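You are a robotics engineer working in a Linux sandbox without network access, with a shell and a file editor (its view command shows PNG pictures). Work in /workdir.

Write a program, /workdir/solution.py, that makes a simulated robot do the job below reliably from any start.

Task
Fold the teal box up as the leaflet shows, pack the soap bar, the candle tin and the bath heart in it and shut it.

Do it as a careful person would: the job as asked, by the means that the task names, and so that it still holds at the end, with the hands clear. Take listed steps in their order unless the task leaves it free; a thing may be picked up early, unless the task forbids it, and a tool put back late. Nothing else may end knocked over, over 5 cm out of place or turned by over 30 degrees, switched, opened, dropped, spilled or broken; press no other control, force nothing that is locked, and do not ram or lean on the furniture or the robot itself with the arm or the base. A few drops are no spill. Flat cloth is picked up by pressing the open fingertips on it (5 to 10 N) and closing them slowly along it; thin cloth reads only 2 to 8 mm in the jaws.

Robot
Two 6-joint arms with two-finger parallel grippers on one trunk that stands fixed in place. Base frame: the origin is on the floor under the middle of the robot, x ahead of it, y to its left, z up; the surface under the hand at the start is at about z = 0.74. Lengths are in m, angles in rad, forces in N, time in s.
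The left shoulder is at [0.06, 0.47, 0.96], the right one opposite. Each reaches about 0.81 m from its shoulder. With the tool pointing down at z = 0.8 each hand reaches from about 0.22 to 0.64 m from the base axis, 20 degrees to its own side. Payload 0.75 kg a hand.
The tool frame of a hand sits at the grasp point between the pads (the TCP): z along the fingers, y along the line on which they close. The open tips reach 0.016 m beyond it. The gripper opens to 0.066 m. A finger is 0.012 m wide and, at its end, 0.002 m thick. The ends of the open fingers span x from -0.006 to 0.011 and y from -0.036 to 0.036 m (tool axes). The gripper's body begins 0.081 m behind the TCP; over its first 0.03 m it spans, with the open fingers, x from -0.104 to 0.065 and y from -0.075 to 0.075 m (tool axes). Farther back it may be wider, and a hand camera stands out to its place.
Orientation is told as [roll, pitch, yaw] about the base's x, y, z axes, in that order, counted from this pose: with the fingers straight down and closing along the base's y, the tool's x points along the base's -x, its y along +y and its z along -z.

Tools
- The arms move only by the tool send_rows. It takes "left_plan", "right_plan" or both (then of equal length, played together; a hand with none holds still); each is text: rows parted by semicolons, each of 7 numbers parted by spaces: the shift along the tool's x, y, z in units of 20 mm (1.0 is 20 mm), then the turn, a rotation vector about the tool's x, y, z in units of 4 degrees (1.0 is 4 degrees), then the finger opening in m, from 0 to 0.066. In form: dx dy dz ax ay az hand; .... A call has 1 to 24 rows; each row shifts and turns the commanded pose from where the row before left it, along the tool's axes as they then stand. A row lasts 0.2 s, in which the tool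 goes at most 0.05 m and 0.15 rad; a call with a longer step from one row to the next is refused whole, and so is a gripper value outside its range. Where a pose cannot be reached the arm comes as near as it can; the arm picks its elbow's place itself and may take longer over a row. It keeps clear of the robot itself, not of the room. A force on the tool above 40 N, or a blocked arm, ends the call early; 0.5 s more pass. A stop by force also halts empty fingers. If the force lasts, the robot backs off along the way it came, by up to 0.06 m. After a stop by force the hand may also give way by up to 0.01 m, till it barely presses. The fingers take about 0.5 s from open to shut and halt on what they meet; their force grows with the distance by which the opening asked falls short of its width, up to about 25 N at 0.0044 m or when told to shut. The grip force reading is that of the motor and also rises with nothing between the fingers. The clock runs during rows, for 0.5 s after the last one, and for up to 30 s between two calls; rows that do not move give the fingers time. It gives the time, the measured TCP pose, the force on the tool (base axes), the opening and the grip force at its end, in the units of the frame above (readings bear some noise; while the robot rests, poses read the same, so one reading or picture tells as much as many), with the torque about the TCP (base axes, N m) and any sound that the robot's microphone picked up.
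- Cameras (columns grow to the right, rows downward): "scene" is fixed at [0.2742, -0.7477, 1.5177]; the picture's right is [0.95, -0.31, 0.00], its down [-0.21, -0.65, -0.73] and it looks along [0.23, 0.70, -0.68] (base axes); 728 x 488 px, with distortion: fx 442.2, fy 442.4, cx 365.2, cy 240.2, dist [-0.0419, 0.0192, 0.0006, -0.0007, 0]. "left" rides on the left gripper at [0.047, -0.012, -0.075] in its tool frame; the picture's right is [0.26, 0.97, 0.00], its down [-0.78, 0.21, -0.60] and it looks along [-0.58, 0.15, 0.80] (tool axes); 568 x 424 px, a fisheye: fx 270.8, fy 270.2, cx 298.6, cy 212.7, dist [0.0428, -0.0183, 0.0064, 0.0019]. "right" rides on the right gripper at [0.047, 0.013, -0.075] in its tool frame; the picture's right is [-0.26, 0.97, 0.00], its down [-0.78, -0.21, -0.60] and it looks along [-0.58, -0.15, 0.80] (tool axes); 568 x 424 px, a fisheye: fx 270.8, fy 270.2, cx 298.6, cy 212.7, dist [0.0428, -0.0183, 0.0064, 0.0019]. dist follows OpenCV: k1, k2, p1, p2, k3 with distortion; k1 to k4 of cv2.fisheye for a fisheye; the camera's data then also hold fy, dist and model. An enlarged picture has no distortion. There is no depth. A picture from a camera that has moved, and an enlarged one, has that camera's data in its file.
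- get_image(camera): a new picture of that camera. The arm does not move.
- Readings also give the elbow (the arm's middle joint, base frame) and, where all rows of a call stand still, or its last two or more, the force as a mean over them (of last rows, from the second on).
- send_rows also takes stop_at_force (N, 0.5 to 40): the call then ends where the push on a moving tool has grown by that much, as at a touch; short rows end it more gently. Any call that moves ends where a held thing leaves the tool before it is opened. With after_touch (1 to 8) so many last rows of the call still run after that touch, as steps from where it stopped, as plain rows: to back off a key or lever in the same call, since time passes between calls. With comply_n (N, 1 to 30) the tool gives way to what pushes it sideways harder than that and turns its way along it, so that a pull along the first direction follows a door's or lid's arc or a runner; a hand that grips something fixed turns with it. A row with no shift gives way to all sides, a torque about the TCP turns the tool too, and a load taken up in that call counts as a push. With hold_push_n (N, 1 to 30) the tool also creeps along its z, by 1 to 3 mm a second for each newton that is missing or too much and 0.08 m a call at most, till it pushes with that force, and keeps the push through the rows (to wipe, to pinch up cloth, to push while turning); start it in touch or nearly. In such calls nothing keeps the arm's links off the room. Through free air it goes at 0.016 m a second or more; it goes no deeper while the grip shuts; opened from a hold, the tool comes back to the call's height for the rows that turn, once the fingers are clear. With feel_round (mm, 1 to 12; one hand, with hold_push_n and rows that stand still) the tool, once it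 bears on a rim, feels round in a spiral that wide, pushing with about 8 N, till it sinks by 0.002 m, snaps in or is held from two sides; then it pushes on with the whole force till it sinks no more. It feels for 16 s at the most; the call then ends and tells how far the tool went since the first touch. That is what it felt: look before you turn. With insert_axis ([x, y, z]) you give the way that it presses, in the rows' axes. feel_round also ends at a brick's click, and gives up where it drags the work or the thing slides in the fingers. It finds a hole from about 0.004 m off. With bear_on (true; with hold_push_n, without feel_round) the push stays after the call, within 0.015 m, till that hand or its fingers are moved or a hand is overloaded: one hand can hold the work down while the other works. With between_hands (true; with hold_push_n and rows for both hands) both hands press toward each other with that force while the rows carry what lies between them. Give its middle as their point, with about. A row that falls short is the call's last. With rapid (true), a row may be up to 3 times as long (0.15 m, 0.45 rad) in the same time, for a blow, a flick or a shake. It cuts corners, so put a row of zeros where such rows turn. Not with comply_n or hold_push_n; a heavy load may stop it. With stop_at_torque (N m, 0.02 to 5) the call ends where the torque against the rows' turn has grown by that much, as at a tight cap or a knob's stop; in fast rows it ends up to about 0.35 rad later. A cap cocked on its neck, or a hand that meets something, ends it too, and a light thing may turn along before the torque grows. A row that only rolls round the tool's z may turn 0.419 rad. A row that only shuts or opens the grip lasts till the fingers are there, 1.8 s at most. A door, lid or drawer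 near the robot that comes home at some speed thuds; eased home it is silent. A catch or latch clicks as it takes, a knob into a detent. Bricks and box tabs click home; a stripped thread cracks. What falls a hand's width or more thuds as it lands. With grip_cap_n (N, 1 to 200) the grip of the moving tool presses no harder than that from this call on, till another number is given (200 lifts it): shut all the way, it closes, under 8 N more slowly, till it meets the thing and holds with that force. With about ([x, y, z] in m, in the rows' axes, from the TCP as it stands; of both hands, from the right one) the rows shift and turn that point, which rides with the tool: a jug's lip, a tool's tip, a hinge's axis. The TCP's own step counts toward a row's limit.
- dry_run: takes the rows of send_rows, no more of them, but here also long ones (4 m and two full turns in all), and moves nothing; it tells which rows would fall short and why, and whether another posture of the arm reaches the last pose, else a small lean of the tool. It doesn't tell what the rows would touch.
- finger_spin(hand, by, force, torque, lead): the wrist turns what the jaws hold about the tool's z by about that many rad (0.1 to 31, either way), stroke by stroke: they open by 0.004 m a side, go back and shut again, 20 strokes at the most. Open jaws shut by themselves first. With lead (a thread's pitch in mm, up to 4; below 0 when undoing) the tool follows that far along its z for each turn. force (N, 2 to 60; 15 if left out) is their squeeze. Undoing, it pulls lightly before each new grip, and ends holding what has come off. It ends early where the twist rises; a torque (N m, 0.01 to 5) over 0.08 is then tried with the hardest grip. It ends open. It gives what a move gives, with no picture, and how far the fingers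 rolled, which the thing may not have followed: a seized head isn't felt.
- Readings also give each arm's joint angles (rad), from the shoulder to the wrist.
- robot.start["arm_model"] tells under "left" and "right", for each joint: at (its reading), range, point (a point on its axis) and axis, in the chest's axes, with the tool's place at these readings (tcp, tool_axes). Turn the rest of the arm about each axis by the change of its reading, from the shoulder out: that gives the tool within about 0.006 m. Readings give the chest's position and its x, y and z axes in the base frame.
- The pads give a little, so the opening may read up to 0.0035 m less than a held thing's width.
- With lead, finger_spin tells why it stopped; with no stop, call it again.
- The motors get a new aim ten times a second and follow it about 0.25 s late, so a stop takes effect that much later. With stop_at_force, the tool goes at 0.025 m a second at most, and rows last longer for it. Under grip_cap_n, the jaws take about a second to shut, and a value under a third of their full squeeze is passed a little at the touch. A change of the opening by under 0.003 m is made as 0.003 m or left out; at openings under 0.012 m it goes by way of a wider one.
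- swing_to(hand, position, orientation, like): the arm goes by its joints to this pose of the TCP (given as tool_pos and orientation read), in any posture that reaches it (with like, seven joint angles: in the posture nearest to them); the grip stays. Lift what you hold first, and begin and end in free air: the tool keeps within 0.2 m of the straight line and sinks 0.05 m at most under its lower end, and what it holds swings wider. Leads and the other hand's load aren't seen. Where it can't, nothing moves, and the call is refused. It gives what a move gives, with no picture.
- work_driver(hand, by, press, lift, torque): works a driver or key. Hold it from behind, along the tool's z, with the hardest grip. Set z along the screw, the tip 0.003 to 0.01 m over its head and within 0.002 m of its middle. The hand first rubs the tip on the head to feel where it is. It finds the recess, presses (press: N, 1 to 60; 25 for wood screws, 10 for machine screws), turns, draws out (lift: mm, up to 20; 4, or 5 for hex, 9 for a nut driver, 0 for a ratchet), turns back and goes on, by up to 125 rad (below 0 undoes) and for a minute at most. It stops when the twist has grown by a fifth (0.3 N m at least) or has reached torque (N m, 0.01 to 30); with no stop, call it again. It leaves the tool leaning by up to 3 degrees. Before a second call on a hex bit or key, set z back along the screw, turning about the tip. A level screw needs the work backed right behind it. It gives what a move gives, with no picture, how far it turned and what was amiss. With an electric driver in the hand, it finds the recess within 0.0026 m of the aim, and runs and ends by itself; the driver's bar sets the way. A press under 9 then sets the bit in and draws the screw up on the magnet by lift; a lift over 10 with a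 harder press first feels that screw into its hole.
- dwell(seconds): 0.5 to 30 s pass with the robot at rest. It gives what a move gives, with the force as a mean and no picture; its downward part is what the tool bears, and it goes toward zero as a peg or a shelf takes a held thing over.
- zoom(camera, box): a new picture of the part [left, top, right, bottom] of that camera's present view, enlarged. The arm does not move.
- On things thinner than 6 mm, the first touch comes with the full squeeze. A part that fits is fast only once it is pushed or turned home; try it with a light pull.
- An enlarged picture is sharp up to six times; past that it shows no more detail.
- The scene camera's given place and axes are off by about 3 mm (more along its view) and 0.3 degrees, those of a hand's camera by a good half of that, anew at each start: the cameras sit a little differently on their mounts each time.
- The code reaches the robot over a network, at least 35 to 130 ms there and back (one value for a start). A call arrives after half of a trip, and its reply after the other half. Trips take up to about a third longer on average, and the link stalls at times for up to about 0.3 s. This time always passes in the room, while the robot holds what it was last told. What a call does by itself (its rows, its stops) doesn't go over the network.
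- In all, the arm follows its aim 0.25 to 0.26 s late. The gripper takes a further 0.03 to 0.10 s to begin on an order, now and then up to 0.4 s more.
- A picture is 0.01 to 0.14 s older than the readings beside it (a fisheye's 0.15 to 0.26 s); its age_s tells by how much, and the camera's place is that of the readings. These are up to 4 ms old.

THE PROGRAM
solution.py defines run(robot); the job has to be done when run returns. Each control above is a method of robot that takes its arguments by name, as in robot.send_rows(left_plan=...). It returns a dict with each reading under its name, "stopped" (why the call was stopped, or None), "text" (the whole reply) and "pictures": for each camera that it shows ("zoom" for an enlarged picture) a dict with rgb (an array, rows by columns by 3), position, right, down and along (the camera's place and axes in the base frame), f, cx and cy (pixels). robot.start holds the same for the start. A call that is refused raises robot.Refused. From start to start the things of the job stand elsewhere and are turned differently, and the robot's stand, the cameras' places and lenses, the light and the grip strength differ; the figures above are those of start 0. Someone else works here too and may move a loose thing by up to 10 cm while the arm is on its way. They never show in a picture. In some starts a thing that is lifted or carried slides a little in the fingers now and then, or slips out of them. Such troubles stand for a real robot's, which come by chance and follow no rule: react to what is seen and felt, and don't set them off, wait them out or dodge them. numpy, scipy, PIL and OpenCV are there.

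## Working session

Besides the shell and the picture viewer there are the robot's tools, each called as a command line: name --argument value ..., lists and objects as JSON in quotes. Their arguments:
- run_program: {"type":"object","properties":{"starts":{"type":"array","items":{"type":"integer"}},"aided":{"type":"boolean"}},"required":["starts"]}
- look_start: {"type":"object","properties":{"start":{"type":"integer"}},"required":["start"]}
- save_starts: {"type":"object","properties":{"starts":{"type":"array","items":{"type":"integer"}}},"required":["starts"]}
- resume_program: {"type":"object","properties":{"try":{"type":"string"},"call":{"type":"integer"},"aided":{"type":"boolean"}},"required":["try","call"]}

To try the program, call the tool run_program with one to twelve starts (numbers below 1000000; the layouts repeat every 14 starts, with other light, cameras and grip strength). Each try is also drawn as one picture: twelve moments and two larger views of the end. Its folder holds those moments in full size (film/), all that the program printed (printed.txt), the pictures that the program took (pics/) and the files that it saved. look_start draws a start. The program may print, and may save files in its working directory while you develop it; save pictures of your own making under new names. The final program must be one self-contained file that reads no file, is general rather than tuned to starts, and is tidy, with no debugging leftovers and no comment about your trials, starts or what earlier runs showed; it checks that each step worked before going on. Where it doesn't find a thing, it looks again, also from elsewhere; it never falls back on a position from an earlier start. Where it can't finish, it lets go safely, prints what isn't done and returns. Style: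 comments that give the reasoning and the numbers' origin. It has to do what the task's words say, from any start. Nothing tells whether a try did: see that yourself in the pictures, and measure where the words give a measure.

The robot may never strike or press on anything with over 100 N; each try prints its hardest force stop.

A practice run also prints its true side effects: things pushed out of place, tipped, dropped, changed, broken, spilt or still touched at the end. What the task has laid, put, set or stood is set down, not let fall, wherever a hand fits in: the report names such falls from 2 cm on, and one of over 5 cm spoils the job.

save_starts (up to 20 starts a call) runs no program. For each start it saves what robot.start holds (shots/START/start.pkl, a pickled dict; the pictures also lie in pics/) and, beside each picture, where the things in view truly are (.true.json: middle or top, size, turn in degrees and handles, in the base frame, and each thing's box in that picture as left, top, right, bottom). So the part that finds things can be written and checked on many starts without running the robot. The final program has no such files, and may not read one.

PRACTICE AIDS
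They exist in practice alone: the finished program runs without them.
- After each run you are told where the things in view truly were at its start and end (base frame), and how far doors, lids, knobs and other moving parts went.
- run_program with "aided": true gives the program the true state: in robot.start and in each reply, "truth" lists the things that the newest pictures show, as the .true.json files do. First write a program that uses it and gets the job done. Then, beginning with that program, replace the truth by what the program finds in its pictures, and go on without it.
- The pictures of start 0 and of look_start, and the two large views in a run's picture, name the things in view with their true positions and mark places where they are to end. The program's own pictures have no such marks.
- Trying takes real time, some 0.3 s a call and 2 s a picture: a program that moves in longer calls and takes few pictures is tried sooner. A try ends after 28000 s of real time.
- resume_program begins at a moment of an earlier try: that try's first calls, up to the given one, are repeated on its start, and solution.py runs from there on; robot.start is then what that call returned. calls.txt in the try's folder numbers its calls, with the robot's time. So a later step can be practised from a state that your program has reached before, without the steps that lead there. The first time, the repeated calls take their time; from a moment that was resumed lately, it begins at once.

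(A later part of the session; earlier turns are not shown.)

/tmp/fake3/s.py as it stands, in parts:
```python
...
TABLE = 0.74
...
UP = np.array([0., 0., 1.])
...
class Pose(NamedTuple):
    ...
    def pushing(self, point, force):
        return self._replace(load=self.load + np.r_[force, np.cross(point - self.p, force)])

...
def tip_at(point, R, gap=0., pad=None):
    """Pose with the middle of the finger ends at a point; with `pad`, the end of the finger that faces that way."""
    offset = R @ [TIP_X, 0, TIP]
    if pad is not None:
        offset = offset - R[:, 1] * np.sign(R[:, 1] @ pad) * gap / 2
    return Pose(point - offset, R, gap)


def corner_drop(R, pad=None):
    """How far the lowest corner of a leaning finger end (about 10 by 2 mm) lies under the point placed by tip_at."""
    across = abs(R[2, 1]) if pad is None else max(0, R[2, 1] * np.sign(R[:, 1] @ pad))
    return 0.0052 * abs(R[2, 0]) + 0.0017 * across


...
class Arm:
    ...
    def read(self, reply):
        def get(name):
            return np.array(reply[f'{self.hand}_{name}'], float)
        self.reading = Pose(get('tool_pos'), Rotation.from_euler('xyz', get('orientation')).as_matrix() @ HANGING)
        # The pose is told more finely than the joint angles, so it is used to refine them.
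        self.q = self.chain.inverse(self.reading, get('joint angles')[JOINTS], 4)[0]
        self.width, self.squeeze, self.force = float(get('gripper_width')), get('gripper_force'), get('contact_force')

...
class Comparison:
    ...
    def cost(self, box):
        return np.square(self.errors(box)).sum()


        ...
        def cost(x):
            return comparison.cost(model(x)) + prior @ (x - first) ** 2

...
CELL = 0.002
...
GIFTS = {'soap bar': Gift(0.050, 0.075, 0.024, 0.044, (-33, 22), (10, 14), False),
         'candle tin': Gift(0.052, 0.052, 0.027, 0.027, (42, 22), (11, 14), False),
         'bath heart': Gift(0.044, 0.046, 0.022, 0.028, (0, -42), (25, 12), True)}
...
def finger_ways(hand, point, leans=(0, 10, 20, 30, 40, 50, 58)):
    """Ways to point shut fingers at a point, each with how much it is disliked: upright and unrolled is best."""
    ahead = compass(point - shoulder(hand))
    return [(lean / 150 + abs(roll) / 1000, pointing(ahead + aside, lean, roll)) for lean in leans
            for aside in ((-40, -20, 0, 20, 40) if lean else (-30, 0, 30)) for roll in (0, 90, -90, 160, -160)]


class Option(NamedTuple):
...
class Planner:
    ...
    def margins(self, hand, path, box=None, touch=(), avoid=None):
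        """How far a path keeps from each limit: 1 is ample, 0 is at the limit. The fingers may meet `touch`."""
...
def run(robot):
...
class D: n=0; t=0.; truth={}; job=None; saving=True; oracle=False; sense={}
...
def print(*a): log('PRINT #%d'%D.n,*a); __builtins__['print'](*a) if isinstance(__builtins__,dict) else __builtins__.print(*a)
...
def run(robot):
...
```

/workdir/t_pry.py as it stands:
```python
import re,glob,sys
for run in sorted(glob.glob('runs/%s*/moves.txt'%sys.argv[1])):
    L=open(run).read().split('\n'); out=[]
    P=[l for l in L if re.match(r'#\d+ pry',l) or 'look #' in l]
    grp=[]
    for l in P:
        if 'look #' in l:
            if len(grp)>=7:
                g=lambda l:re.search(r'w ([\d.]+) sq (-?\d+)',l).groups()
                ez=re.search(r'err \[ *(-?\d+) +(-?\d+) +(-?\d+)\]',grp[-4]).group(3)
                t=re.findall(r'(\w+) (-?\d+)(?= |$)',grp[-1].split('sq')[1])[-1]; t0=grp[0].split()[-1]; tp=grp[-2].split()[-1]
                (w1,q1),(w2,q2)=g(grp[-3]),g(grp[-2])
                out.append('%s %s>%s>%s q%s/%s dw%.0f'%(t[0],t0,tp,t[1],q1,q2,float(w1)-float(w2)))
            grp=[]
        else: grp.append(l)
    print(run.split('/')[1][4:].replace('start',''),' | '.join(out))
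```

```bash
cd /workdir && cat dev2.py build2.py; ./S 062_start20 370 420; ./M 062_start20 380 392 220
```

```text
# ======== development hooks (not part of the final program)
import base64, sys, os, pickle, types, time, traceback, zlib
np.set_printoptions(precision=1, suppress=True, linewidth=220)
NAMES={'teal box':'floor','teal box lid':'lid','teal box inner wall':'inner','teal box back wall':'back','teal box front wall':'front','teal box wall top':'top','teal box right side':'sideR','teal box left side':'sideL','teal box right lid wing':'wingR','teal box left lid wing':'wingL','teal box right front ear':'front earR','teal box left front ear':'front earL','teal box right back ear':'back earR','teal box left back ear':'back earL','teal box lid flap':'flap'}
_mod=types.ModuleType('solmod'); sys.modules['solmod']=_mod
for _c in (Pose,Box,Chain,Row,Arm,Rig,Find,Leaflet,Job,View,Sighting,Place): _c.__module__='solmod'; setattr(_mod,_c.__name__,_c)
class D: n=0; t=0.; truth={}; job=None; saving=True; oracle=False; sense={}
def log(*a,f='log.txt'):
    s=' '.join(str(x) for x in a)+'\n'
    open(f,'a').write(s)
    if f=='log.txt': open('moves.txt','a').write('== '+s)
def short(n): return n.replace('front ear','fe').replace('back ear','be').replace('side','s').replace('wing','w')
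def who(k=2):
    fr=sys._getframe(k); return '%s:%d'%(fr.f_code.co_name,fr.f_lineno)
def print(*a): log('PRINT #%d'%D.n,*a); __builtins__['print'](*a) if isinstance(__builtins__,dict) else __builtins__.print(*a)
def wrap_method(cls,name):
    def deco(f):
        old=getattr(cls,name); setattr(cls,name,lambda *a,**k: f(old,*a,**k)); return f
    return deco
@wrap_method(Rig,'call')
def _(old,self,tool,**k):
    class Spy:
        Refused=self.robot.Refused
        def __getattr__(s,name):
            def f(**kk):
                D.n+=1; r=getattr(rb,name)(**kk); D.t=r.get('time',D.t); D.reply=r
                D.truth.update({t['name']:dict(t,n=D.n) for t in r.get('truth') or [] if 'pictures' in r and r['pictures']})
                D.now={NAMES[t['name']]:t['now'] for t in r.get('truth') or [] if 'now' in t and t['name'] in NAMES}
                for line in r['text'].split('\n'):
                    if line.startswith('heard'): log('   #%d'%D.n,line[:110],f='moves.txt' if 'click' in line else 'log.txt')
                if r.get('stopped'): log('   #%d stop:'%D.n,r['stopped'][:130],f='moves.txt')
                return r
            return f
    rb=self.robot; self.robot=Spy()
    try: return old(self,tool,**k)
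    finally: self.robot=rb
@wrap_method(Rig,'move')
def _(old,self,paths,*a,**k):
    w=who(3)
    try: old(self,paths,*a,**k)
    finally:
        s=''
        for h in paths:
            arm=self.arms[h]; b=D.job.box; tip=arm.tip()
            s+=' | %s uvz %s err %s F %s w %.1f sq %.0f'%(h[0],np.r_[b.local(tip),(tip[2]-TABLE)*1000].round().astype(int),((arm.tool().p-arm.goal().p)*1000).round().astype(int),arm.force.round().astype(int),arm.width*1000,arm.squeeze)
        log('#%d %s'%(D.n,w)+s,*['%s %.0f'%(short(n),D.now[n]) for n in D.job.expected if n in D.now],f='moves.txt')
@wrap_method(Rig,'picture')
def _(old,self,name):
    v=old(self,name); v.n=D.n
    if D.saving:
        p=D.reply['pictures'][name]
        pickle.dump(dict(pic=dict(p,rgb=cv2.imencode('.png',p['rgb'])[1]),name=name,camera=tuple(v.camera[:2]),q=getattr(v,'q',None),lens=getattr(v,'lens',None),truth=D.reply.get('truth'),box=(D.job.box.pose,D.job.box.angles),leaflet=D.job.leaflet,width=self.arms[name].width if name!='scene' else 0,by=who(4)),open('v%04d_%s.pkl'%(D.n,name[0]),'wb'))
    return v
def tight(job,hand,path,*a,**k):
    m=job.margins(hand,path,*a,**k); return ' '.join('%s=%.2f'%(n.replace(' ','_'),x) for n,x in m.items() if x<0.35),min(m.values())
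@wrap_method(Planner,'best')
def _(old,self,hand,options,*a,**k):
    c=old(self,hand,options,*a,**k); o=[x for x in options if x.choice is c][0]; s,m=tight(self,hand,o.path,*a,**k)
    if s: log('   plan',who(3),hand[0],s,f='log.txt' if m<0.1 else 'moves.txt')
    return c
@wrap_method(Planner,'best_pair')
def _(old,self,hand,options,helpers,box=None,touch=(),helper_touch=()):
    a,b=old(self,hand,options,helpers,box,touch,helper_touch); A=[x for x in options if x.choice is a][0]; B=[x for x in helpers if x.choice is b][0]
    for h,o,t,av in ((hand,A,touch,B.path),(other(hand),B,helper_touch,None)):
        s,m=tight(self,h,o.path,box,t,av)
        if s: log('   plan',who(3),h[0],s,f='log.txt' if m<0.1 else 'moves.txt')
    return a,b
@wrap_method(Hands,'plan_carry')
def _(old,self,name,*a):
    r=old(self,name,*a); s,m=tight(self,r[1],r[2:],touch=(name,),avoid=[self.arms[other(r[1])].goal()])
    if s and who(3).startswith('carry'): log('   plan',who(3),r[1][0],s,f='log.txt' if m<0.1 else 'moves.txt')
    return r
@wrap_method(Planner,'route')
def _(old,self,goals,held=0.):
    lack,legs=old(self,goals,held)
    if lack>0.002 or len(legs)>1: log('   route',who(4),'lack %.1f legs %d'%(lack*1000,len(legs)),f='log.txt' if lack>0.004 else 'moves.txt')
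    return lack,legs
@wrap_method(Hands,'drag')
def _(old,self,name,spot): log('   drag',name,self.gifts[name].point[:2]*1000,spot[:2]*1000); old(self,name,spot)
_wrongness=wrongness
def wrongness(views,box,*a):
    w=0. if D.oracle else _wrongness(views,box,*a); c=who()
    if not c.startswith('badness'): log('   #%d wrongness %.3f'%(D.n,w),who(3),f='log.txt' if w>0.008 else 'moves.txt')
    return w
@wrap_method(Job,'track')
def _(old,self,*a):
    box,w=old(self,*a); D.wrong=w
    if w>0.025: log('   #%d track wrong %.3f'%(D.n,w))
    return box,w
def truth_of_box(box,T):
    N={NAMES[n]:t for n,t in T.items() if n in NAMES}; B=box.folded({n:t['now'] for n,t in N.items() if 'now' in t})
    names=[n for n in N if not n.startswith('wing')]
    if len(names)<3: return None,N
    mid=lambda n:(PANELS[n].outline.min(0)+PANELS[n].outline.max(0))*500
    A=np.array([B.local(B.at(n,*mid(n)[:2]))/1000 for n in names]); Bt=np.array([N[n]['centre'][:2] for n in names])
    a,b=A-A.mean(0),Bt-Bt.mean(0); yaw=np.arctan2((a[:,0]*b[:,1]-a[:,1]*b[:,0]).sum(),(a*b).sum())
    return B.placed(np.r_[Bt.mean(0)-turn(UP*yaw)[:2,:2]@A.mean(0),yaw]),N
def gifts_line(job,T):
    return ' '.join('%s(%.0f,%.0f)%s'%(n.split()[0],*f.point[:2]*1000,'e%.0f'%(1000*np.linalg.norm(f.point[:2]-T[n]['centre'][:2])) if n in T else '') for n,f in job.gifts.items())
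@wrap_method(Job,'look')
def _(old,self):
    ex=dict(self.expected); before=self.box; n0=D.n; D.wrong=0; old(self)
    T={k:t for k,t in D.truth.items() if t['n']>n0}; B,N=truth_of_box(self.box,T); b=self.box
    s='  look #%d %.0fs (%.0f,%.0f,%.1f) w%.3f'%(D.n,D.t,*b.pose[:2]*1000,np.degrees(b.pose[2]),D.wrong)
    if B: s+=' e(%.0f,%.0f,%.1f)'%(*(b.pose-B.pose)[:2]*1000,np.degrees(wrap(b.pose[2]-B.pose[2])))
    for n in PANELS:
        if n in ex or abs(b[n]-before[n])>6 or (B and abs(b[n]-B[n])>7 and not (self.locked and n in LOCKED)): s+=' %s %.0f'%(short(n),b[n])+('/%.0f'%B[n] if B and n in N else '')
    key={n:f.point for n,f in self.gifts.items()}
    if key.keys()!=D.sense.keys() or any(np.linalg.norm(key[n]-D.sense[n])>0.012 for n in key) or any(n in T and np.linalg.norm(key[n][:2]-T[n]['centre'][:2])>0.012 for n in key): s+=' '+gifts_line(self,T); D.sense=key
    log(s)
@wrap_method(Job,'attempt')
def _(old,self,action,*a):
    if D.saving and self.lid_hand:
        rb=self.rig.robot; self.rig.robot=None; t=self.table; self.table=(t/CELL).clip(0,255).astype(np.uint8)
        open('cp%04d.pkl'%D.n,'wb').write(zlib.compress(pickle.dumps((self,D.n)))); self.rig.robot=rb; self.table=t
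    log('#%d'%D.n,self.steps()[len(self.finished)].name if self.lid_hand else '',getattr(action,'__name__','').replace('<lambda>',''),*[x if isinstance(x,str) else x*[1000,1000,57.3] for x in a if isinstance(x,(str,np.ndarray))])
    c=time.process_time(); old(self,action,*a)
    log('   cpu %.1f'%(time.process_time()-c),f='moves.txt')
    if STOP and STOP in self.finished+[self.steps()[len(self.finished)].name]*bool(self.steps()[len(self.finished)].done()): raise SystemExit
@wrap_method(Job,'calibrate')
def _(old,self,views):
    old(self,views)
    if D.oracle: return
    for h,a in self.arms.items(): log('  ',h,'off',np.degrees(a.offset),'mount',a.mount[:3]*1000,np.degrees(a.mount[3:]),f='moves.txt')
    log('   leaflet',self.leaflet and '%.0f,%.0f,%.0f'%(*self.leaflet.foot[:2]*1000,compass(self.leaflet.axes[:,0])-90))
_adjust=adjust
def adjust(rig,s):
    b,m=_adjust(rig,s); log('   adjust',len(s),[x.support for x in s],m,f='moves.txt'); return b,m
@wrap_method(Job,'__init__')
def _(old,self,rig): old(self,rig); D.job=self
_run=run
def run(robot):
    D.now={}
    try:
        if STATE:
            job,D.n=pickle.loads(zlib.decompress(base64.b64decode(STATE))); job.rig.robot=robot; job.table=job.table.astype(np.float32)*CELL; D.job=job
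            if 'patch' in globals(): patch(job)
            try: job.carry_on(); print('done')
            except Stuck as e: print('stuck',e)
        else: _run(robot)
    except SystemExit: log('stopped on purpose')
    except Exception: log(traceback.format_exc())
    log('end #%d %.0f s'%(D.n,D.t),dict((k,v) for k,v in D.job.count.items() if v>2))
"""build2.py [final] [cp=FILE] [stop=STEP] [extra=FILE]"""
import sys,base64,glob
a=dict(x.split('=') if '=' in x else (x,1) for x in sys.argv[1:])
s='\n\n'.join(open(f).read().strip('\n')+'\n' for f in sorted(glob.glob('/workdir/new/[a-f]_*.py')))
if 'final' not in a:
    s+=open('/workdir/dev2.py').read()+'STATE=%r\nSTOP=%r\n'%(base64.b64encode(open(a['cp'],'rb').read()) if 'cp' in a else None,a.get('stop'))
    if 'extra' in a: s+=open(a['extra']).read()
compile(s,'solution.py','exec'); open(a.get('out','/workdir/solution.py'),'w').write(s)
--- 062_start20
#370 raise back wall back ¦ (377,29,179.5) e(-3,-0,0.5) back 39 lid 6/6
#382 pack soap bar ¦ plan carry:1722 l stand=-0.72 ¦ drag soap bar [228.9 405. ] [289.5 440. ] ¦ plan drag:1710 l stand=0.03 ¦ #385 a pose is out of reach. ¦ (378,28,179.5) e(-3,-1,0.5)
#390 pack soap bar ¦ plan carry:1722 l stand=-0.67 ¦ drag soap bar [229.7 407. ] [290.3 442. ] ¦ plan drag:1710 l stand=0.05 ¦ #393 a pose is out of reach. ¦ (377,28,179.4) e(-3,-1,0.4)
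#398 pack soap bar ¦ plan carry:1722 l stand=-0.68 ¦ drag soap bar [229.6 407. ] [290.3 442. ] ¦ plan drag:1710 l stand=0.05 ¦ #401 a pose is out of reach. ¦ (377,28,179.5) e(-3,-0,0.5)
#406 pack soap bar ¦ plan carry:1722 l stand=-0.82 ¦ drag soap bar [229.7 407. ] [290.3 442. ] ¦ plan drag:1710 l stand=0.06 ¦ #410 a pose is out of reach. ¦ (377,29,179.5) e(-4,-0,0.5)
#415 pack soap bar ¦ plan carry:1722 l stand=-0.65 ¦ drag soap bar [230.1 406.7] [290.8 441.7] ¦ plan drag:1710 l stand=0.08 ¦ #418 a pose is out of reach. ¦ (377,28,179.6) e(-3,-1,0.5)
#380 travel:1205 | l [24 -186 239] e[-2 1 -5] F[1 0 -2] w 66.1 q0 | r [15 415 293] e[0 -7 -1] F[0 0 -2] w 66.1 q0 lid 6
== look #382 797s (377,29,179.5) w0.000 e(-3,-0,0.5) back 39 lid 6/6
 cpu 2.0
== #382 pack the soap bar 
== plan carry:1722 l stand=-0.72
== drag soap bar [228.9 405. ] [289.5 440. ]
== plan drag:1710 l stand=0.03
#383 travel:1205 | l [149 -374 95] e[2 -1 1] F[2 -1 0] w 66.1 q0
#385 drag:1712 | l [151 -377 57] e[0 0 0] F[1 -2 1] w 0.0 q23
== PRINT #385 Backing off: a pose is out of reach.
#386 back_off:2092 | l [152 -378 57] e[-1 1 -1] F[0 1 1] w 0.0 q23 | r [12 418 295] e[1 0 2] F[0 0 -2] w 66.1 q0
#387 back_off:2096 | l [155 -378 135] e[-5 1 -2] F[0 -1 -2] w 0.0 q24
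#388 travel:1205 | l [23 -183 236] e[-4 -1 -8] F[-2 2 0] w 66.1 q0 | r [11 411 300] e[2 0 7] F[-2 -1 -1] w 66.1 q0
== look #390 812s (378,28,179.5) w0.000 e(-3,-1,0.5)
 cpu 1.7
== #390 pack the soap bar 
== plan carry:1722 l stand=-0.67
== drag soap bar [229.7 407. ] [290.3 442. ]
== plan drag:1710 l stand=0.05
#391 travel:1205 | l [151 -375 96] e[1 -2 2] F[2 -1 -1] w 66.1 q0
```

```bash
cd /workdir && ls runs/062_start20 | head -20; grep -n "^385\|^ *385" runs/062_start20/calls.txt | cut -c1-600; grep -rh "out of reach" runs/0[4-6]*/printed.txt | cut -c1-300 | sort | uniq -c | sort -rn | head; grep -rn "guard\|itself" runs/0*/printed.txt | cut -c1-400 | head -12
```

```text
calls.txt
cp0027.pkl
cp0037.pkl
cp0056.pkl
cp0076.pkl
cp0086.pkl
cp0098.pkl
cp0110.pkl
cp0127.pkl
cp0137.pkl
cp0149.pkl
cp0166.pkl
cp0181.pkl
cp0196.pkl
cp0211.pkl
cp0226.pkl
cp0239.pkl
cp0268.pkl
cp0282.pkl
cp0295.pkl
385:385 804.7 s send_rows
     18 Backing off: a pose is out of reach.
      1 The hands stay where they are: a pose is out of reach.
```

```bash
cd /workdir && cat > t13.py <<'EOF'
import sys,pickle,zlib,subprocess,numpy as np
subprocess.run('python3 build2.py out=/tmp/sol_t.py',shell=True)
exec(open('/tmp/sol_t.py').read())
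job,n=pickle.loads(zlib.decompress(open('runs/062_start20/cp0382.pkl','rb').read())); job.table=job.table.astype(np.float32)*CELL; D.job=job
name='soap bar'; spot=np.array([.2895,.440,TABLE]); hand='left'
print(job.gifts)
def path(R):
    tops = np.linspace(job.gifts[name].point, spot, 4) + UP * (GIFTS[name].height + corner_drop(R))
    return [tip_at(top, R).pushing(top, -UP * 5) for top in tops]
opts=[Option(d, path(R)[::3], R) for d,R in finger_ways(hand, spot)]
rk=sorted(((job.cost(hand,o,touch=(name,)),i) for i,o in enumerate(opts)))
for c,i in rk[:12]:
    o=opts[i]; R=o.choice
    z=R[:,2]; __builtins__.print(round(c,2),round(o.dislike,2),'z',z.round(2).tolist(),'x',R[:,0].round(2).tolist(),{k:round(v,2) for k,v in job.margins(hand,o.path,touch=(name,)).items() if v<1})
EOF
python3 t13.py
```

```text
{'soap bar': Find(point=array([0.2, 0.4, 0.7]), lines=[array([0.8, 0.6, 0. ])], range=np.float64(0.39676178375934124)), 'candle tin': Find(point=array([ 0.5, -0.4,  0.7]), lines=[array([1., 0., 0.]), array([0.9, 0.5, 0. ]), array([0.5, 0.9, 0. ]), array([0., 1., 0.]), array([-0.5,  0.9,  0. ]), array([-0.9,  0.5,  0. ])], range=np.float64(0.4317962679999712)), 'bath heart': Find(point=array([0.5, 0.3, 0.7]), lines=[array([0.3, 1. , 0. ]), array([-1. ,  0.3,  0. ])], range=np.float64(0.36913454309802346))}
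1.43 0.16 z [0.0, 0.0, -1.0] x [0.98, 0.22, 0.0] {'straight wrist': np.float64(0.7), 'rolled wrist': np.float64(0.52), 'stand': np.float64(0.03)}
1.71 0.16 z [0.0, 0.0, -1.0] x [1.0, 0.04, 0.0] {'straight wrist': np.float64(0.7), 'rolled wrist': np.float64(0.01), 'stand': np.float64(0.31)}
6.44 0.0 z [0.0, 0.0, -1.0] x [-0.92, -0.38, 0.0] {'straight wrist': np.float64(0.73), 'stand': np.float64(-0.17)}
6.62 0.0 z [0.0, 0.0, -1.0] x [-0.99, 0.13, 0.0] {'straight wrist': np.float64(0.74), 'stand': np.float64(-0.25)}
8.38 0.0 z [0.0, 0.0, -1.0] x [-0.79, 0.61, 0.0] {'straight wrist': np.float64(0.74), 'stand': np.float64(-0.82)}
8.5 0.23 z [0.15, 0.09, -0.98] x [0.96, 0.21, 0.16] {'straight wrist': np.float64(0.39), 'stand': np.float64(-0.7)}
9.22 0.23 z [0.17, 0.04, -0.98] x [0.98, -0.13, 0.16] {'straight wrist': np.float64(0.07), 'rolled wrist': np.float64(0.52), 'stand': np.float64(-0.7)}
9.4 0.07 z [0.17, 0.04, -0.98] x [-0.96, -0.21, -0.17] {'straight wrist': np.float64(0.11), 'stand': np.float64(-0.88)}
10.32 0.16 z [0.0, 0.0, -1.0] x [0.74, 0.68, 0.0] {'straight wrist': np.float64(0.71), 'stand': np.float64(-1.25)}
10.47 0.07 z [0.15, 0.09, -0.98] x [-0.83, -0.53, -0.17] {'straight wrist': np.float64(0.42), 'stand': np.float64(-1.25)}
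10.84 0.09 z [0.0, 0.0, -1.0] x [-0.61, -0.79, 0.0] {'straight wrist': np.float64(0.72), 'stand': np.float64(-1.38)}
11.79 0.09 z [0.0, 0.0, -1.0] x [0.61, 0.79, 0.0] {'straight wrist': np.float64(0.71), 'stand': np.float64(-1.57)}
```

```bash
cd /workdir && ./S 062_start32 | cut -c1-260; python3 t_pry.py 062 | tail -60
```

```text
--- 062_start32
#0 ¦ leaflet 604,-36,7 ¦ (366,-5,178.1) e(-2,-2,-0.0) candle(526,-405)e2 soap(298,239)e6 bath(540,353)e8
#26 sideL  soap bar ¦ (366,-5,178.1) e(-2,-1,-0.0) candle(526,-405)e2 bath(540,353)e8 soap(306,329)e3
#43 sideL ¦ (361,-7,177.7) e(-2,-1,-0.0) sL 0
#55 sideL slide [350.  15. 180.] ¦ (354,12,179.9) e(-3,-1,0.0)
#65 sideL ¦ (352,11,179.5) e(-2,-1,0.0) sL 6
#77 sideL ¦ (347,12,177.6) e(-2,-1,0.0) sL 7 feL -1/0 beL -1/0
#91 sideL ¦ (344,13,177.0) e(-2,-2,-0.0) sL 17
#103 sideL ¦ (342,17,176.7) e(-2,-1,-0.0) sL 94/93 feL -41/-40 beL -40/-40
#120 sideR slide [385.  15. 180.] ¦ (380,16,178.8) e(-3,-1,-0.0)
#130 sideR slide [385.  15. 180.] ¦ (387,15,179.4) e(-3,-2,-0.1)
#140 sideR ¦ (390,17,179.2) e(-3,-2,0.0) sR 14
#152 sideR ¦ (387,22,180.0) e(-2,-1,-0.1) sR 90/90 feR -29/-29 beR -29/-29
#168 back earL ¦ (376,22,181.8) e(-3,-1,0.1) beL 91
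#183 back earR ¦ (381,22,181.0) e(-2,-2,-0.1) beR 90
#198 front earL ¦ (370,18,181.4) e(-2,-1,-0.0) feL 91/88
#213 front earR ¦ (374,19,181.3) e(-3,-1,0.1) feR 95/92
#228 roll front wall front ¦ (379,8,181.3) e(-2,-2,-0.1) top 4/0 inner 13/17 feL 83/80
#241 roll front wall front ¦ plan roll_front:1466 l other_arm=0.04 ¦ (381,9,180.9) e(-2,-2,-0.0) front 90/90 top 85/80 inner 85/99
#272 wingR ¦ (382,11,181.0) e(-2,-2,-0.1) wR 15/19
#286 wingR ¦ (378,19,181.0) e(-3,-2,0.1) wR 91/89
#299 wingL ¦ (377,19,180.4) e(-2,-2,0.0) wL 1/0
#311 wingL ¦ (376,20,179.5) e(-3,-2,-0.0) wL 2/2
#323 wingL ¦ (376,27,178.7) e(-2,-2,0.0) wL 1/1
#336 wingL ¦ (374,29,177.8) e(-2,-2,-0.0) wL 8/6
#348 wingL ¦ (374,29,176.8) e(-2,-2,0.0) wL 19/21
#360 wingL ¦ (378,32,174.0) e(-3,-2,0.1) wL 90/89
#373 flap  soap bar ¦ (378,32,174.0) e(-2,-2,0.0) candle(526,-405)e2 bath(540,353)e8 soap(309,343)e3
#391 flap ¦ (379,32,174.1) e(-2,-3,-0.0) flap 20/19
#404 flap ¦ (376,40,173.8) e(-2,-2,0.0) flap 66/64
#415 raise back wall back ¦ (374,43,174.1) e(-3,-1,0.1) back 13 lid -1/-1
#429 raise back wall back ¦ (372,44,174.1) e(-2,-2,-0.0) back 41 lid 5/7
#441 pack soap bar ¦ (370,44,174.1) e(-4,-2,-0.1) candle(525,-404)e3 bath(540,353)e8 soap(400,12)e10
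#460 pack candle tin ¦ #468 the jaws missed the candle tin. ¦ (372,44,174.1) e(-2,-2,-0.0) bath(540,353)e8 soap(402,12)e9 candle(485,-448)e3
#475 pack candle tin ¦ (372,44,174.1) e(-2,-2,-0.0) bath(540,353)e8 soap(402,12)e9 candle(327,21)e5
#498 pack bath heart ¦ (372,44,174.1) e(-2,-2,-0.0) soap(402,12)e9 candle(327,21)e5 bath(374,83)e7
#517 shut lid ¦ (371,46,174.7) e(-3,-2,0.2) back 87 lid 92/93 flap 88/87 ¦ #544 The box is folded, packed and shut. ¦ end #544 1076 s {'fold the sideL': 5, 'fold the wingL': 6} ¦ 
17 sR 0>6>6 q16/0 dw7 | sR 6>45>20 q16/3 dw5 | sL 0>40>16 q16/7 dw4 | inner -0>41>17 q13/2 dw4 | wL 0>43>18 q20/9 dw3 | wR 0>3>3 q13/0 dw6 | wR 4>47>20 q16/3 dw5 | flap 0>44>19 q16/6 dw3
20 sL 0>5>5 q16/0 dw7 | sL 5>45>19 q17/4 dw5 | sR 0>40>16 q20/6 dw4 | inner -0>16>16 q14/0 dw8 | wR 0>44>19 q16/7 dw4 | wL 0>4>4 q16/0 dw12 | wL 4>46>20 q17/3 dw6 | flap 0>42>18 q20/6 dw4
30 sL 0>40>16 q13/7 dw3 | sR 0>41>16 q12/6 dw3 | inner -0>43>18 q10/0 dw9 | wR 0>45>19 q14/6 dw4 | wL 0>8>8 q18/0 dw11 | wL 8>51>23 q16/4 dw7 | flap 0>44>18 q13/6 dw3
32 sL 0>0>0 q18/0 dw10 | sL 0>6>6 q18/0 dw11 | sL 6>48>21 q18/6 dw6 | sR 0>40>16 q12/6 dw3 | inner -0>17>17 q17/0 dw12 | wR 0>45>19 q18/8 dw4 | wL 0>0>0 q18/0 dw12 | wL 0>2>2 q18/0 dw10 | wL 1>6>6 q18/0 dw13 | wL 6>49>21 q11/4 dw4 | flap 0>44>19 q14/6 dw3
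36 sL 0>40>16 q18/8 dw4 | sR 0>39>15 q9/3 dw2 | inner -0>16>16 q18/0 dw10 | wR 0>44>18 q18/8 dw3 | wL 0>12>12 q16/0 dw8 | wL 12>56>26 q16/2 dw4 | flap 0>43>18 q15/6 dw3
```

```bash
cd /workdir && ./S 062_start17 | cut -c1-330 | grep -v "^#[0-9]* fold.*ear" 
```

```text
--- 062_start17
#0 ¦ leaflet 633,-16,0 ¦ (384,-171,14.2) e(-1,-4,-0.2) bath(278,259)e4 soap(598,282)e5 candle(445,-472)e4
#27 sideR  bath heart ¦ #35 stopped in row 4 (left hand): the held thing left the tool; the commanded pose is now the measured one. ¦ (385,-170,14.2) e(-1,-3,-0.2) soap(598,282)e5 candle(445,-472)e4 bath(294,254)e4
#40 sideR  bath heart ¦ #48 the jaws missed the bath heart. ¦ (385,-170,14.2) e(-1,-3,-0.2)
#54 sideR  bath heart ¦ (384,-170,14.2) e(-1,-3,-0.2) soap(598,282)e5 candle(445,-472)e4 bath(294,535)e3
#74 sideR slide [350. -15.  -0.] ¦ (365,-41,6.4) e(-1,-5,-0.1)
#85 sideR slide [350. -15.  -0.] ¦ (357,-15,2.1) e(-1,-4,-0.1)
#94 sideR ¦ (353,-13,3.2) e(-1,-4,0.2) sR 7
#106 sideR ¦ (351,-14,3.6) e(-0,-4,0.1) sR 18
#118 sideR ¦ (347,-14,4.9) e(-0,-4,-0.1) sR 94 feR -42/-42 beR -42/-42
#136 sideL slide [385. -15.  -0.] ¦ (381,-16,2.2) e(-1,-4,0.0)
#145 sideL slide [385. -15.   0.] ¦ (387,-16,1.2) e(-1,-4,-0.1)
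#154 sideL ¦ (390,-18,1.4) e(-1,-4,-0.0) sL 16
#166 sideL ¦ (386,-23,0.8) e(-1,-4,-0.0) sL 94/92 feL -38/-38 beL -39/-38
#182 back earR ¦ (377,-24,-0.1) e(-1,-4,0.1) beR 98
#197 back earL ¦ (380,-22,0.2) e(-1,-4,0.0) beL 94
#212 front earR ¦ (371,-19,-0.5) e(-1,-4,-0.0) feR 88/86
#227 front earL ¦ (376,-18,-0.5) e(-1,-4,-0.1) feL 96/93
#242 roll front wall front ¦ (380,-13,-0.8) e(-1,-4,-0.0) top 5/0 inner 11/17
#255 roll front wall front ¦ plan roll_front:1466 r other_arm=0.04 ¦ (382,-13,-0.4) e(-1,-4,0.1) front 91/90 top 79/80 inner 90/99
#283 wingL ¦ (383,-14,-0.5) e(-1,-4,-0.1) wL 15/18
#297 wingL ¦ (380,-21,-1.6) e(0,-4,-0.1) wL 91/90
#310 wingR ¦ (379,-23,-0.5) e(0,-5,-0.2) wR 6/3
#322 wingR ¦ (380,-28,1.3) e(0,-4,-0.0) wR 7/4
#335 wingR ¦ (377,-28,2.2) e(-1,-4,0.2) wR 18/20
#347 wingR ¦ (376,-35,3.1) e(-1,-3,-0.1) wR 91/91
#360 flap ¦ (377,-37,2.6) e(-1,-3,-0.1) flap 18/19
#373 flap ¦ (376,-42,3.0) e(-0,-3,-0.0) flap 68/66
#386 raise back wall back ¦ (373,-45,2.7) e(-1,-4,-0.1) back 11/12 lid 3/2
#399 raise back wall back ¦ (371,-48,2.4) e(-0,-4,-0.0) back 40 lid 7/8
#411 pack soap bar ¦ (371,-48,2.4) e(-0,-4,-0.1) candle(445,-472)e4 bath(294,535)e3 soap(406,-20)e1
#433 pack candle tin ¦ #440 the jaws missed the candle tin. ¦ (371,-48,2.5) e(0,-5,-0.0) bath(294,535)e3 soap(406,-21)e1 candle(443,-473)e83
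#446 pack candle tin ¦ #449 the candle tin is not where it was. ¦ (371,-48,2.4) e(-0,-5,-0.1) bath(294,535)e3 soap(406,-20)e1
#455 pack candle tin find_gifts ¦ (371,-48,2.5) e(-0,-5,0.0) bath(294,535)e3 soap(406,-20)e1 candle(508,-426)e3
#458 pack candle tin ¦ (371,-48,2.5) e(-0,-5,0.1) bath(294,535)e3 soap(406,-20)e1 candle(326,-29)e2
#478 pack bath heart ¦ (371,-48,2.5) e(-0,-5,0.1) soap(406,-20)e1 candle(326,-29)e2 bath(384,-86)e4
#498 shut lid ¦ (369,-51,1.6) e(-0,-4,-0.1) back 88/88 lid 94/93 flap 88/87 ¦ #525 The box is folded, packed and shut. ¦ end #525 1081 s {('fold the sideR', 'preparing'): 5, 'fold the sideR': 3, 'fold the wingR': 4, 'pack the candle tin': 3} ¦ 
```

```bash
cd /workdir && for r in 057 058 059 060 061; do python3 t_pry.py $r 2>/dev/null | tr '|' '\n' | grep -v inner; done | awk '{for(i=1;i<=NF;i++) if($i ~ />/){split($i,a,">"); split($(i+1),q,"/"); print (a[2]>30?"held":"slip"), "q="q[2], $(i+2), "rest="a[3]}}' | sort | uniq -c | sort -k2,2 -k3,3 | awk '{printf "%s ; ", $0} END{print ""}' | tr -s ' '; cat ed.py; cat fakeall.sh
```

```text
 1 held q=0 dw3 rest=26 ; 1 held q=0 dw4 rest=27 ; 1 held q=0 dw4 rest=30 ; 1 held q=0 dw6 rest=34 ; 1 held q=1 dw2 rest=17 ; 1 held q=10 dw3 rest=17 ; 1 held q=2 dw4 rest=25 ; 1 held q=2 dw8 rest=18 ; 1 held q=3 dw6 rest=18 ; 1 held q=4 dw2 rest=16 ; 1 held q=4 dw3 rest=18 ; 1 held q=4 dw3 rest=19 ; 1 held q=4 dw6 rest=20 ; 2 held q=4 dw3 rest=21 ; 1 held q=5 dw3 rest=19 ; 3 held q=5 dw3 rest=18 ; 1 held q=6 dw4 rest=23 ; 1 held q=6 dw6 rest=18 ; 2 held q=6 dw3 rest=18 ; 2 held q=6 dw3 rest=19 ; 2 held q=6 dw4 rest=17 ; 3 held q=6 dw3 rest=16 ; 1 held q=7 dw3 rest=17 ; 1 held q=7 dw3 rest=18 ; 1 held q=7 dw3 rest=20 ; 1 held q=7 dw4 rest=16 ; 1 held q=7 dw4 rest=18 ; 1 held q=7 dw7 rest=16 ; 2 held q=7 dw3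 rest=16 ; 2 held q=7 dw3 rest=19 ; 1 held q=8 dw3 rest=16 ; 1 held q=8 dw3 rest=18 ; 1 held q=8 dw3 rest=19 ; 1 held q=8 dw4 rest=19 ; 1 held q=9 dw0 rest=24 ; 1 held q=9 dw3 rest=16 ; 1 held q=9 dw3 rest=18 ; 1 slip q=0 dw10 rest=4 ; 1 slip q=0 dw11 rest=11 ; 1 slip q=0 dw11 rest=4 ; 1 slip q=0 dw12 rest=4 ; 1 slip q=0 dw7 rest=12 ; 1 slip q=0 dw8 rest=6 ; 1 slip q=0 dw8 rest=9 ; 1 slip q=0 dw9 rest=24 ; 1 slip q=0 dw9 rest=4 ; 2 slip q=0 dw11 rest=8 ; 2 slip q=0 dw9 rest=5 ; 2 slip q=0 dw9 rest=7 ; 2 slip q=0 dw9 rest=9 ; 
def sub(p,a,b):
    s=open(p).read(); assert s.count(a)==1,(p,a,s.count(a)); open(p,'w').write(s.replace(a,b))
a,b,c,d,e,f=['/workdir/new/'+x for x in ('a_geometry.py','b_motion.py','c_vision.py','d_planning.py','e_hands.py','f_job.py')]
#!/bin/bash
export OMP_NUM_THREADS=1 OPENBLAS_NUM_THREADS=1
echo ${@:-0 1 2 3 4 5 6 7 8 9 10 11 12 13} | tr ' ' '\n' | xargs -P2 -I{} sh -c 'python3 /workdir/fake2.py {} >/dev/null'
for k in ${@:-0 1 2 3 4 5 6 7 8 9 10 11 12 13}; do echo "--- $k"; awk '/^#/{s=$0; if(/clear_away|slide|shift/)o=o" | "substr($0,index($0,$5)); next} /look/{next} /^end/{print o; print; next} /The box is folded|pry.*box_at_fingers=-0.17/{next} {print substr(s,1,44)" >"$0}' /tmp/fake$k/log.txt | cut -c1-200 | head -12; done
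```

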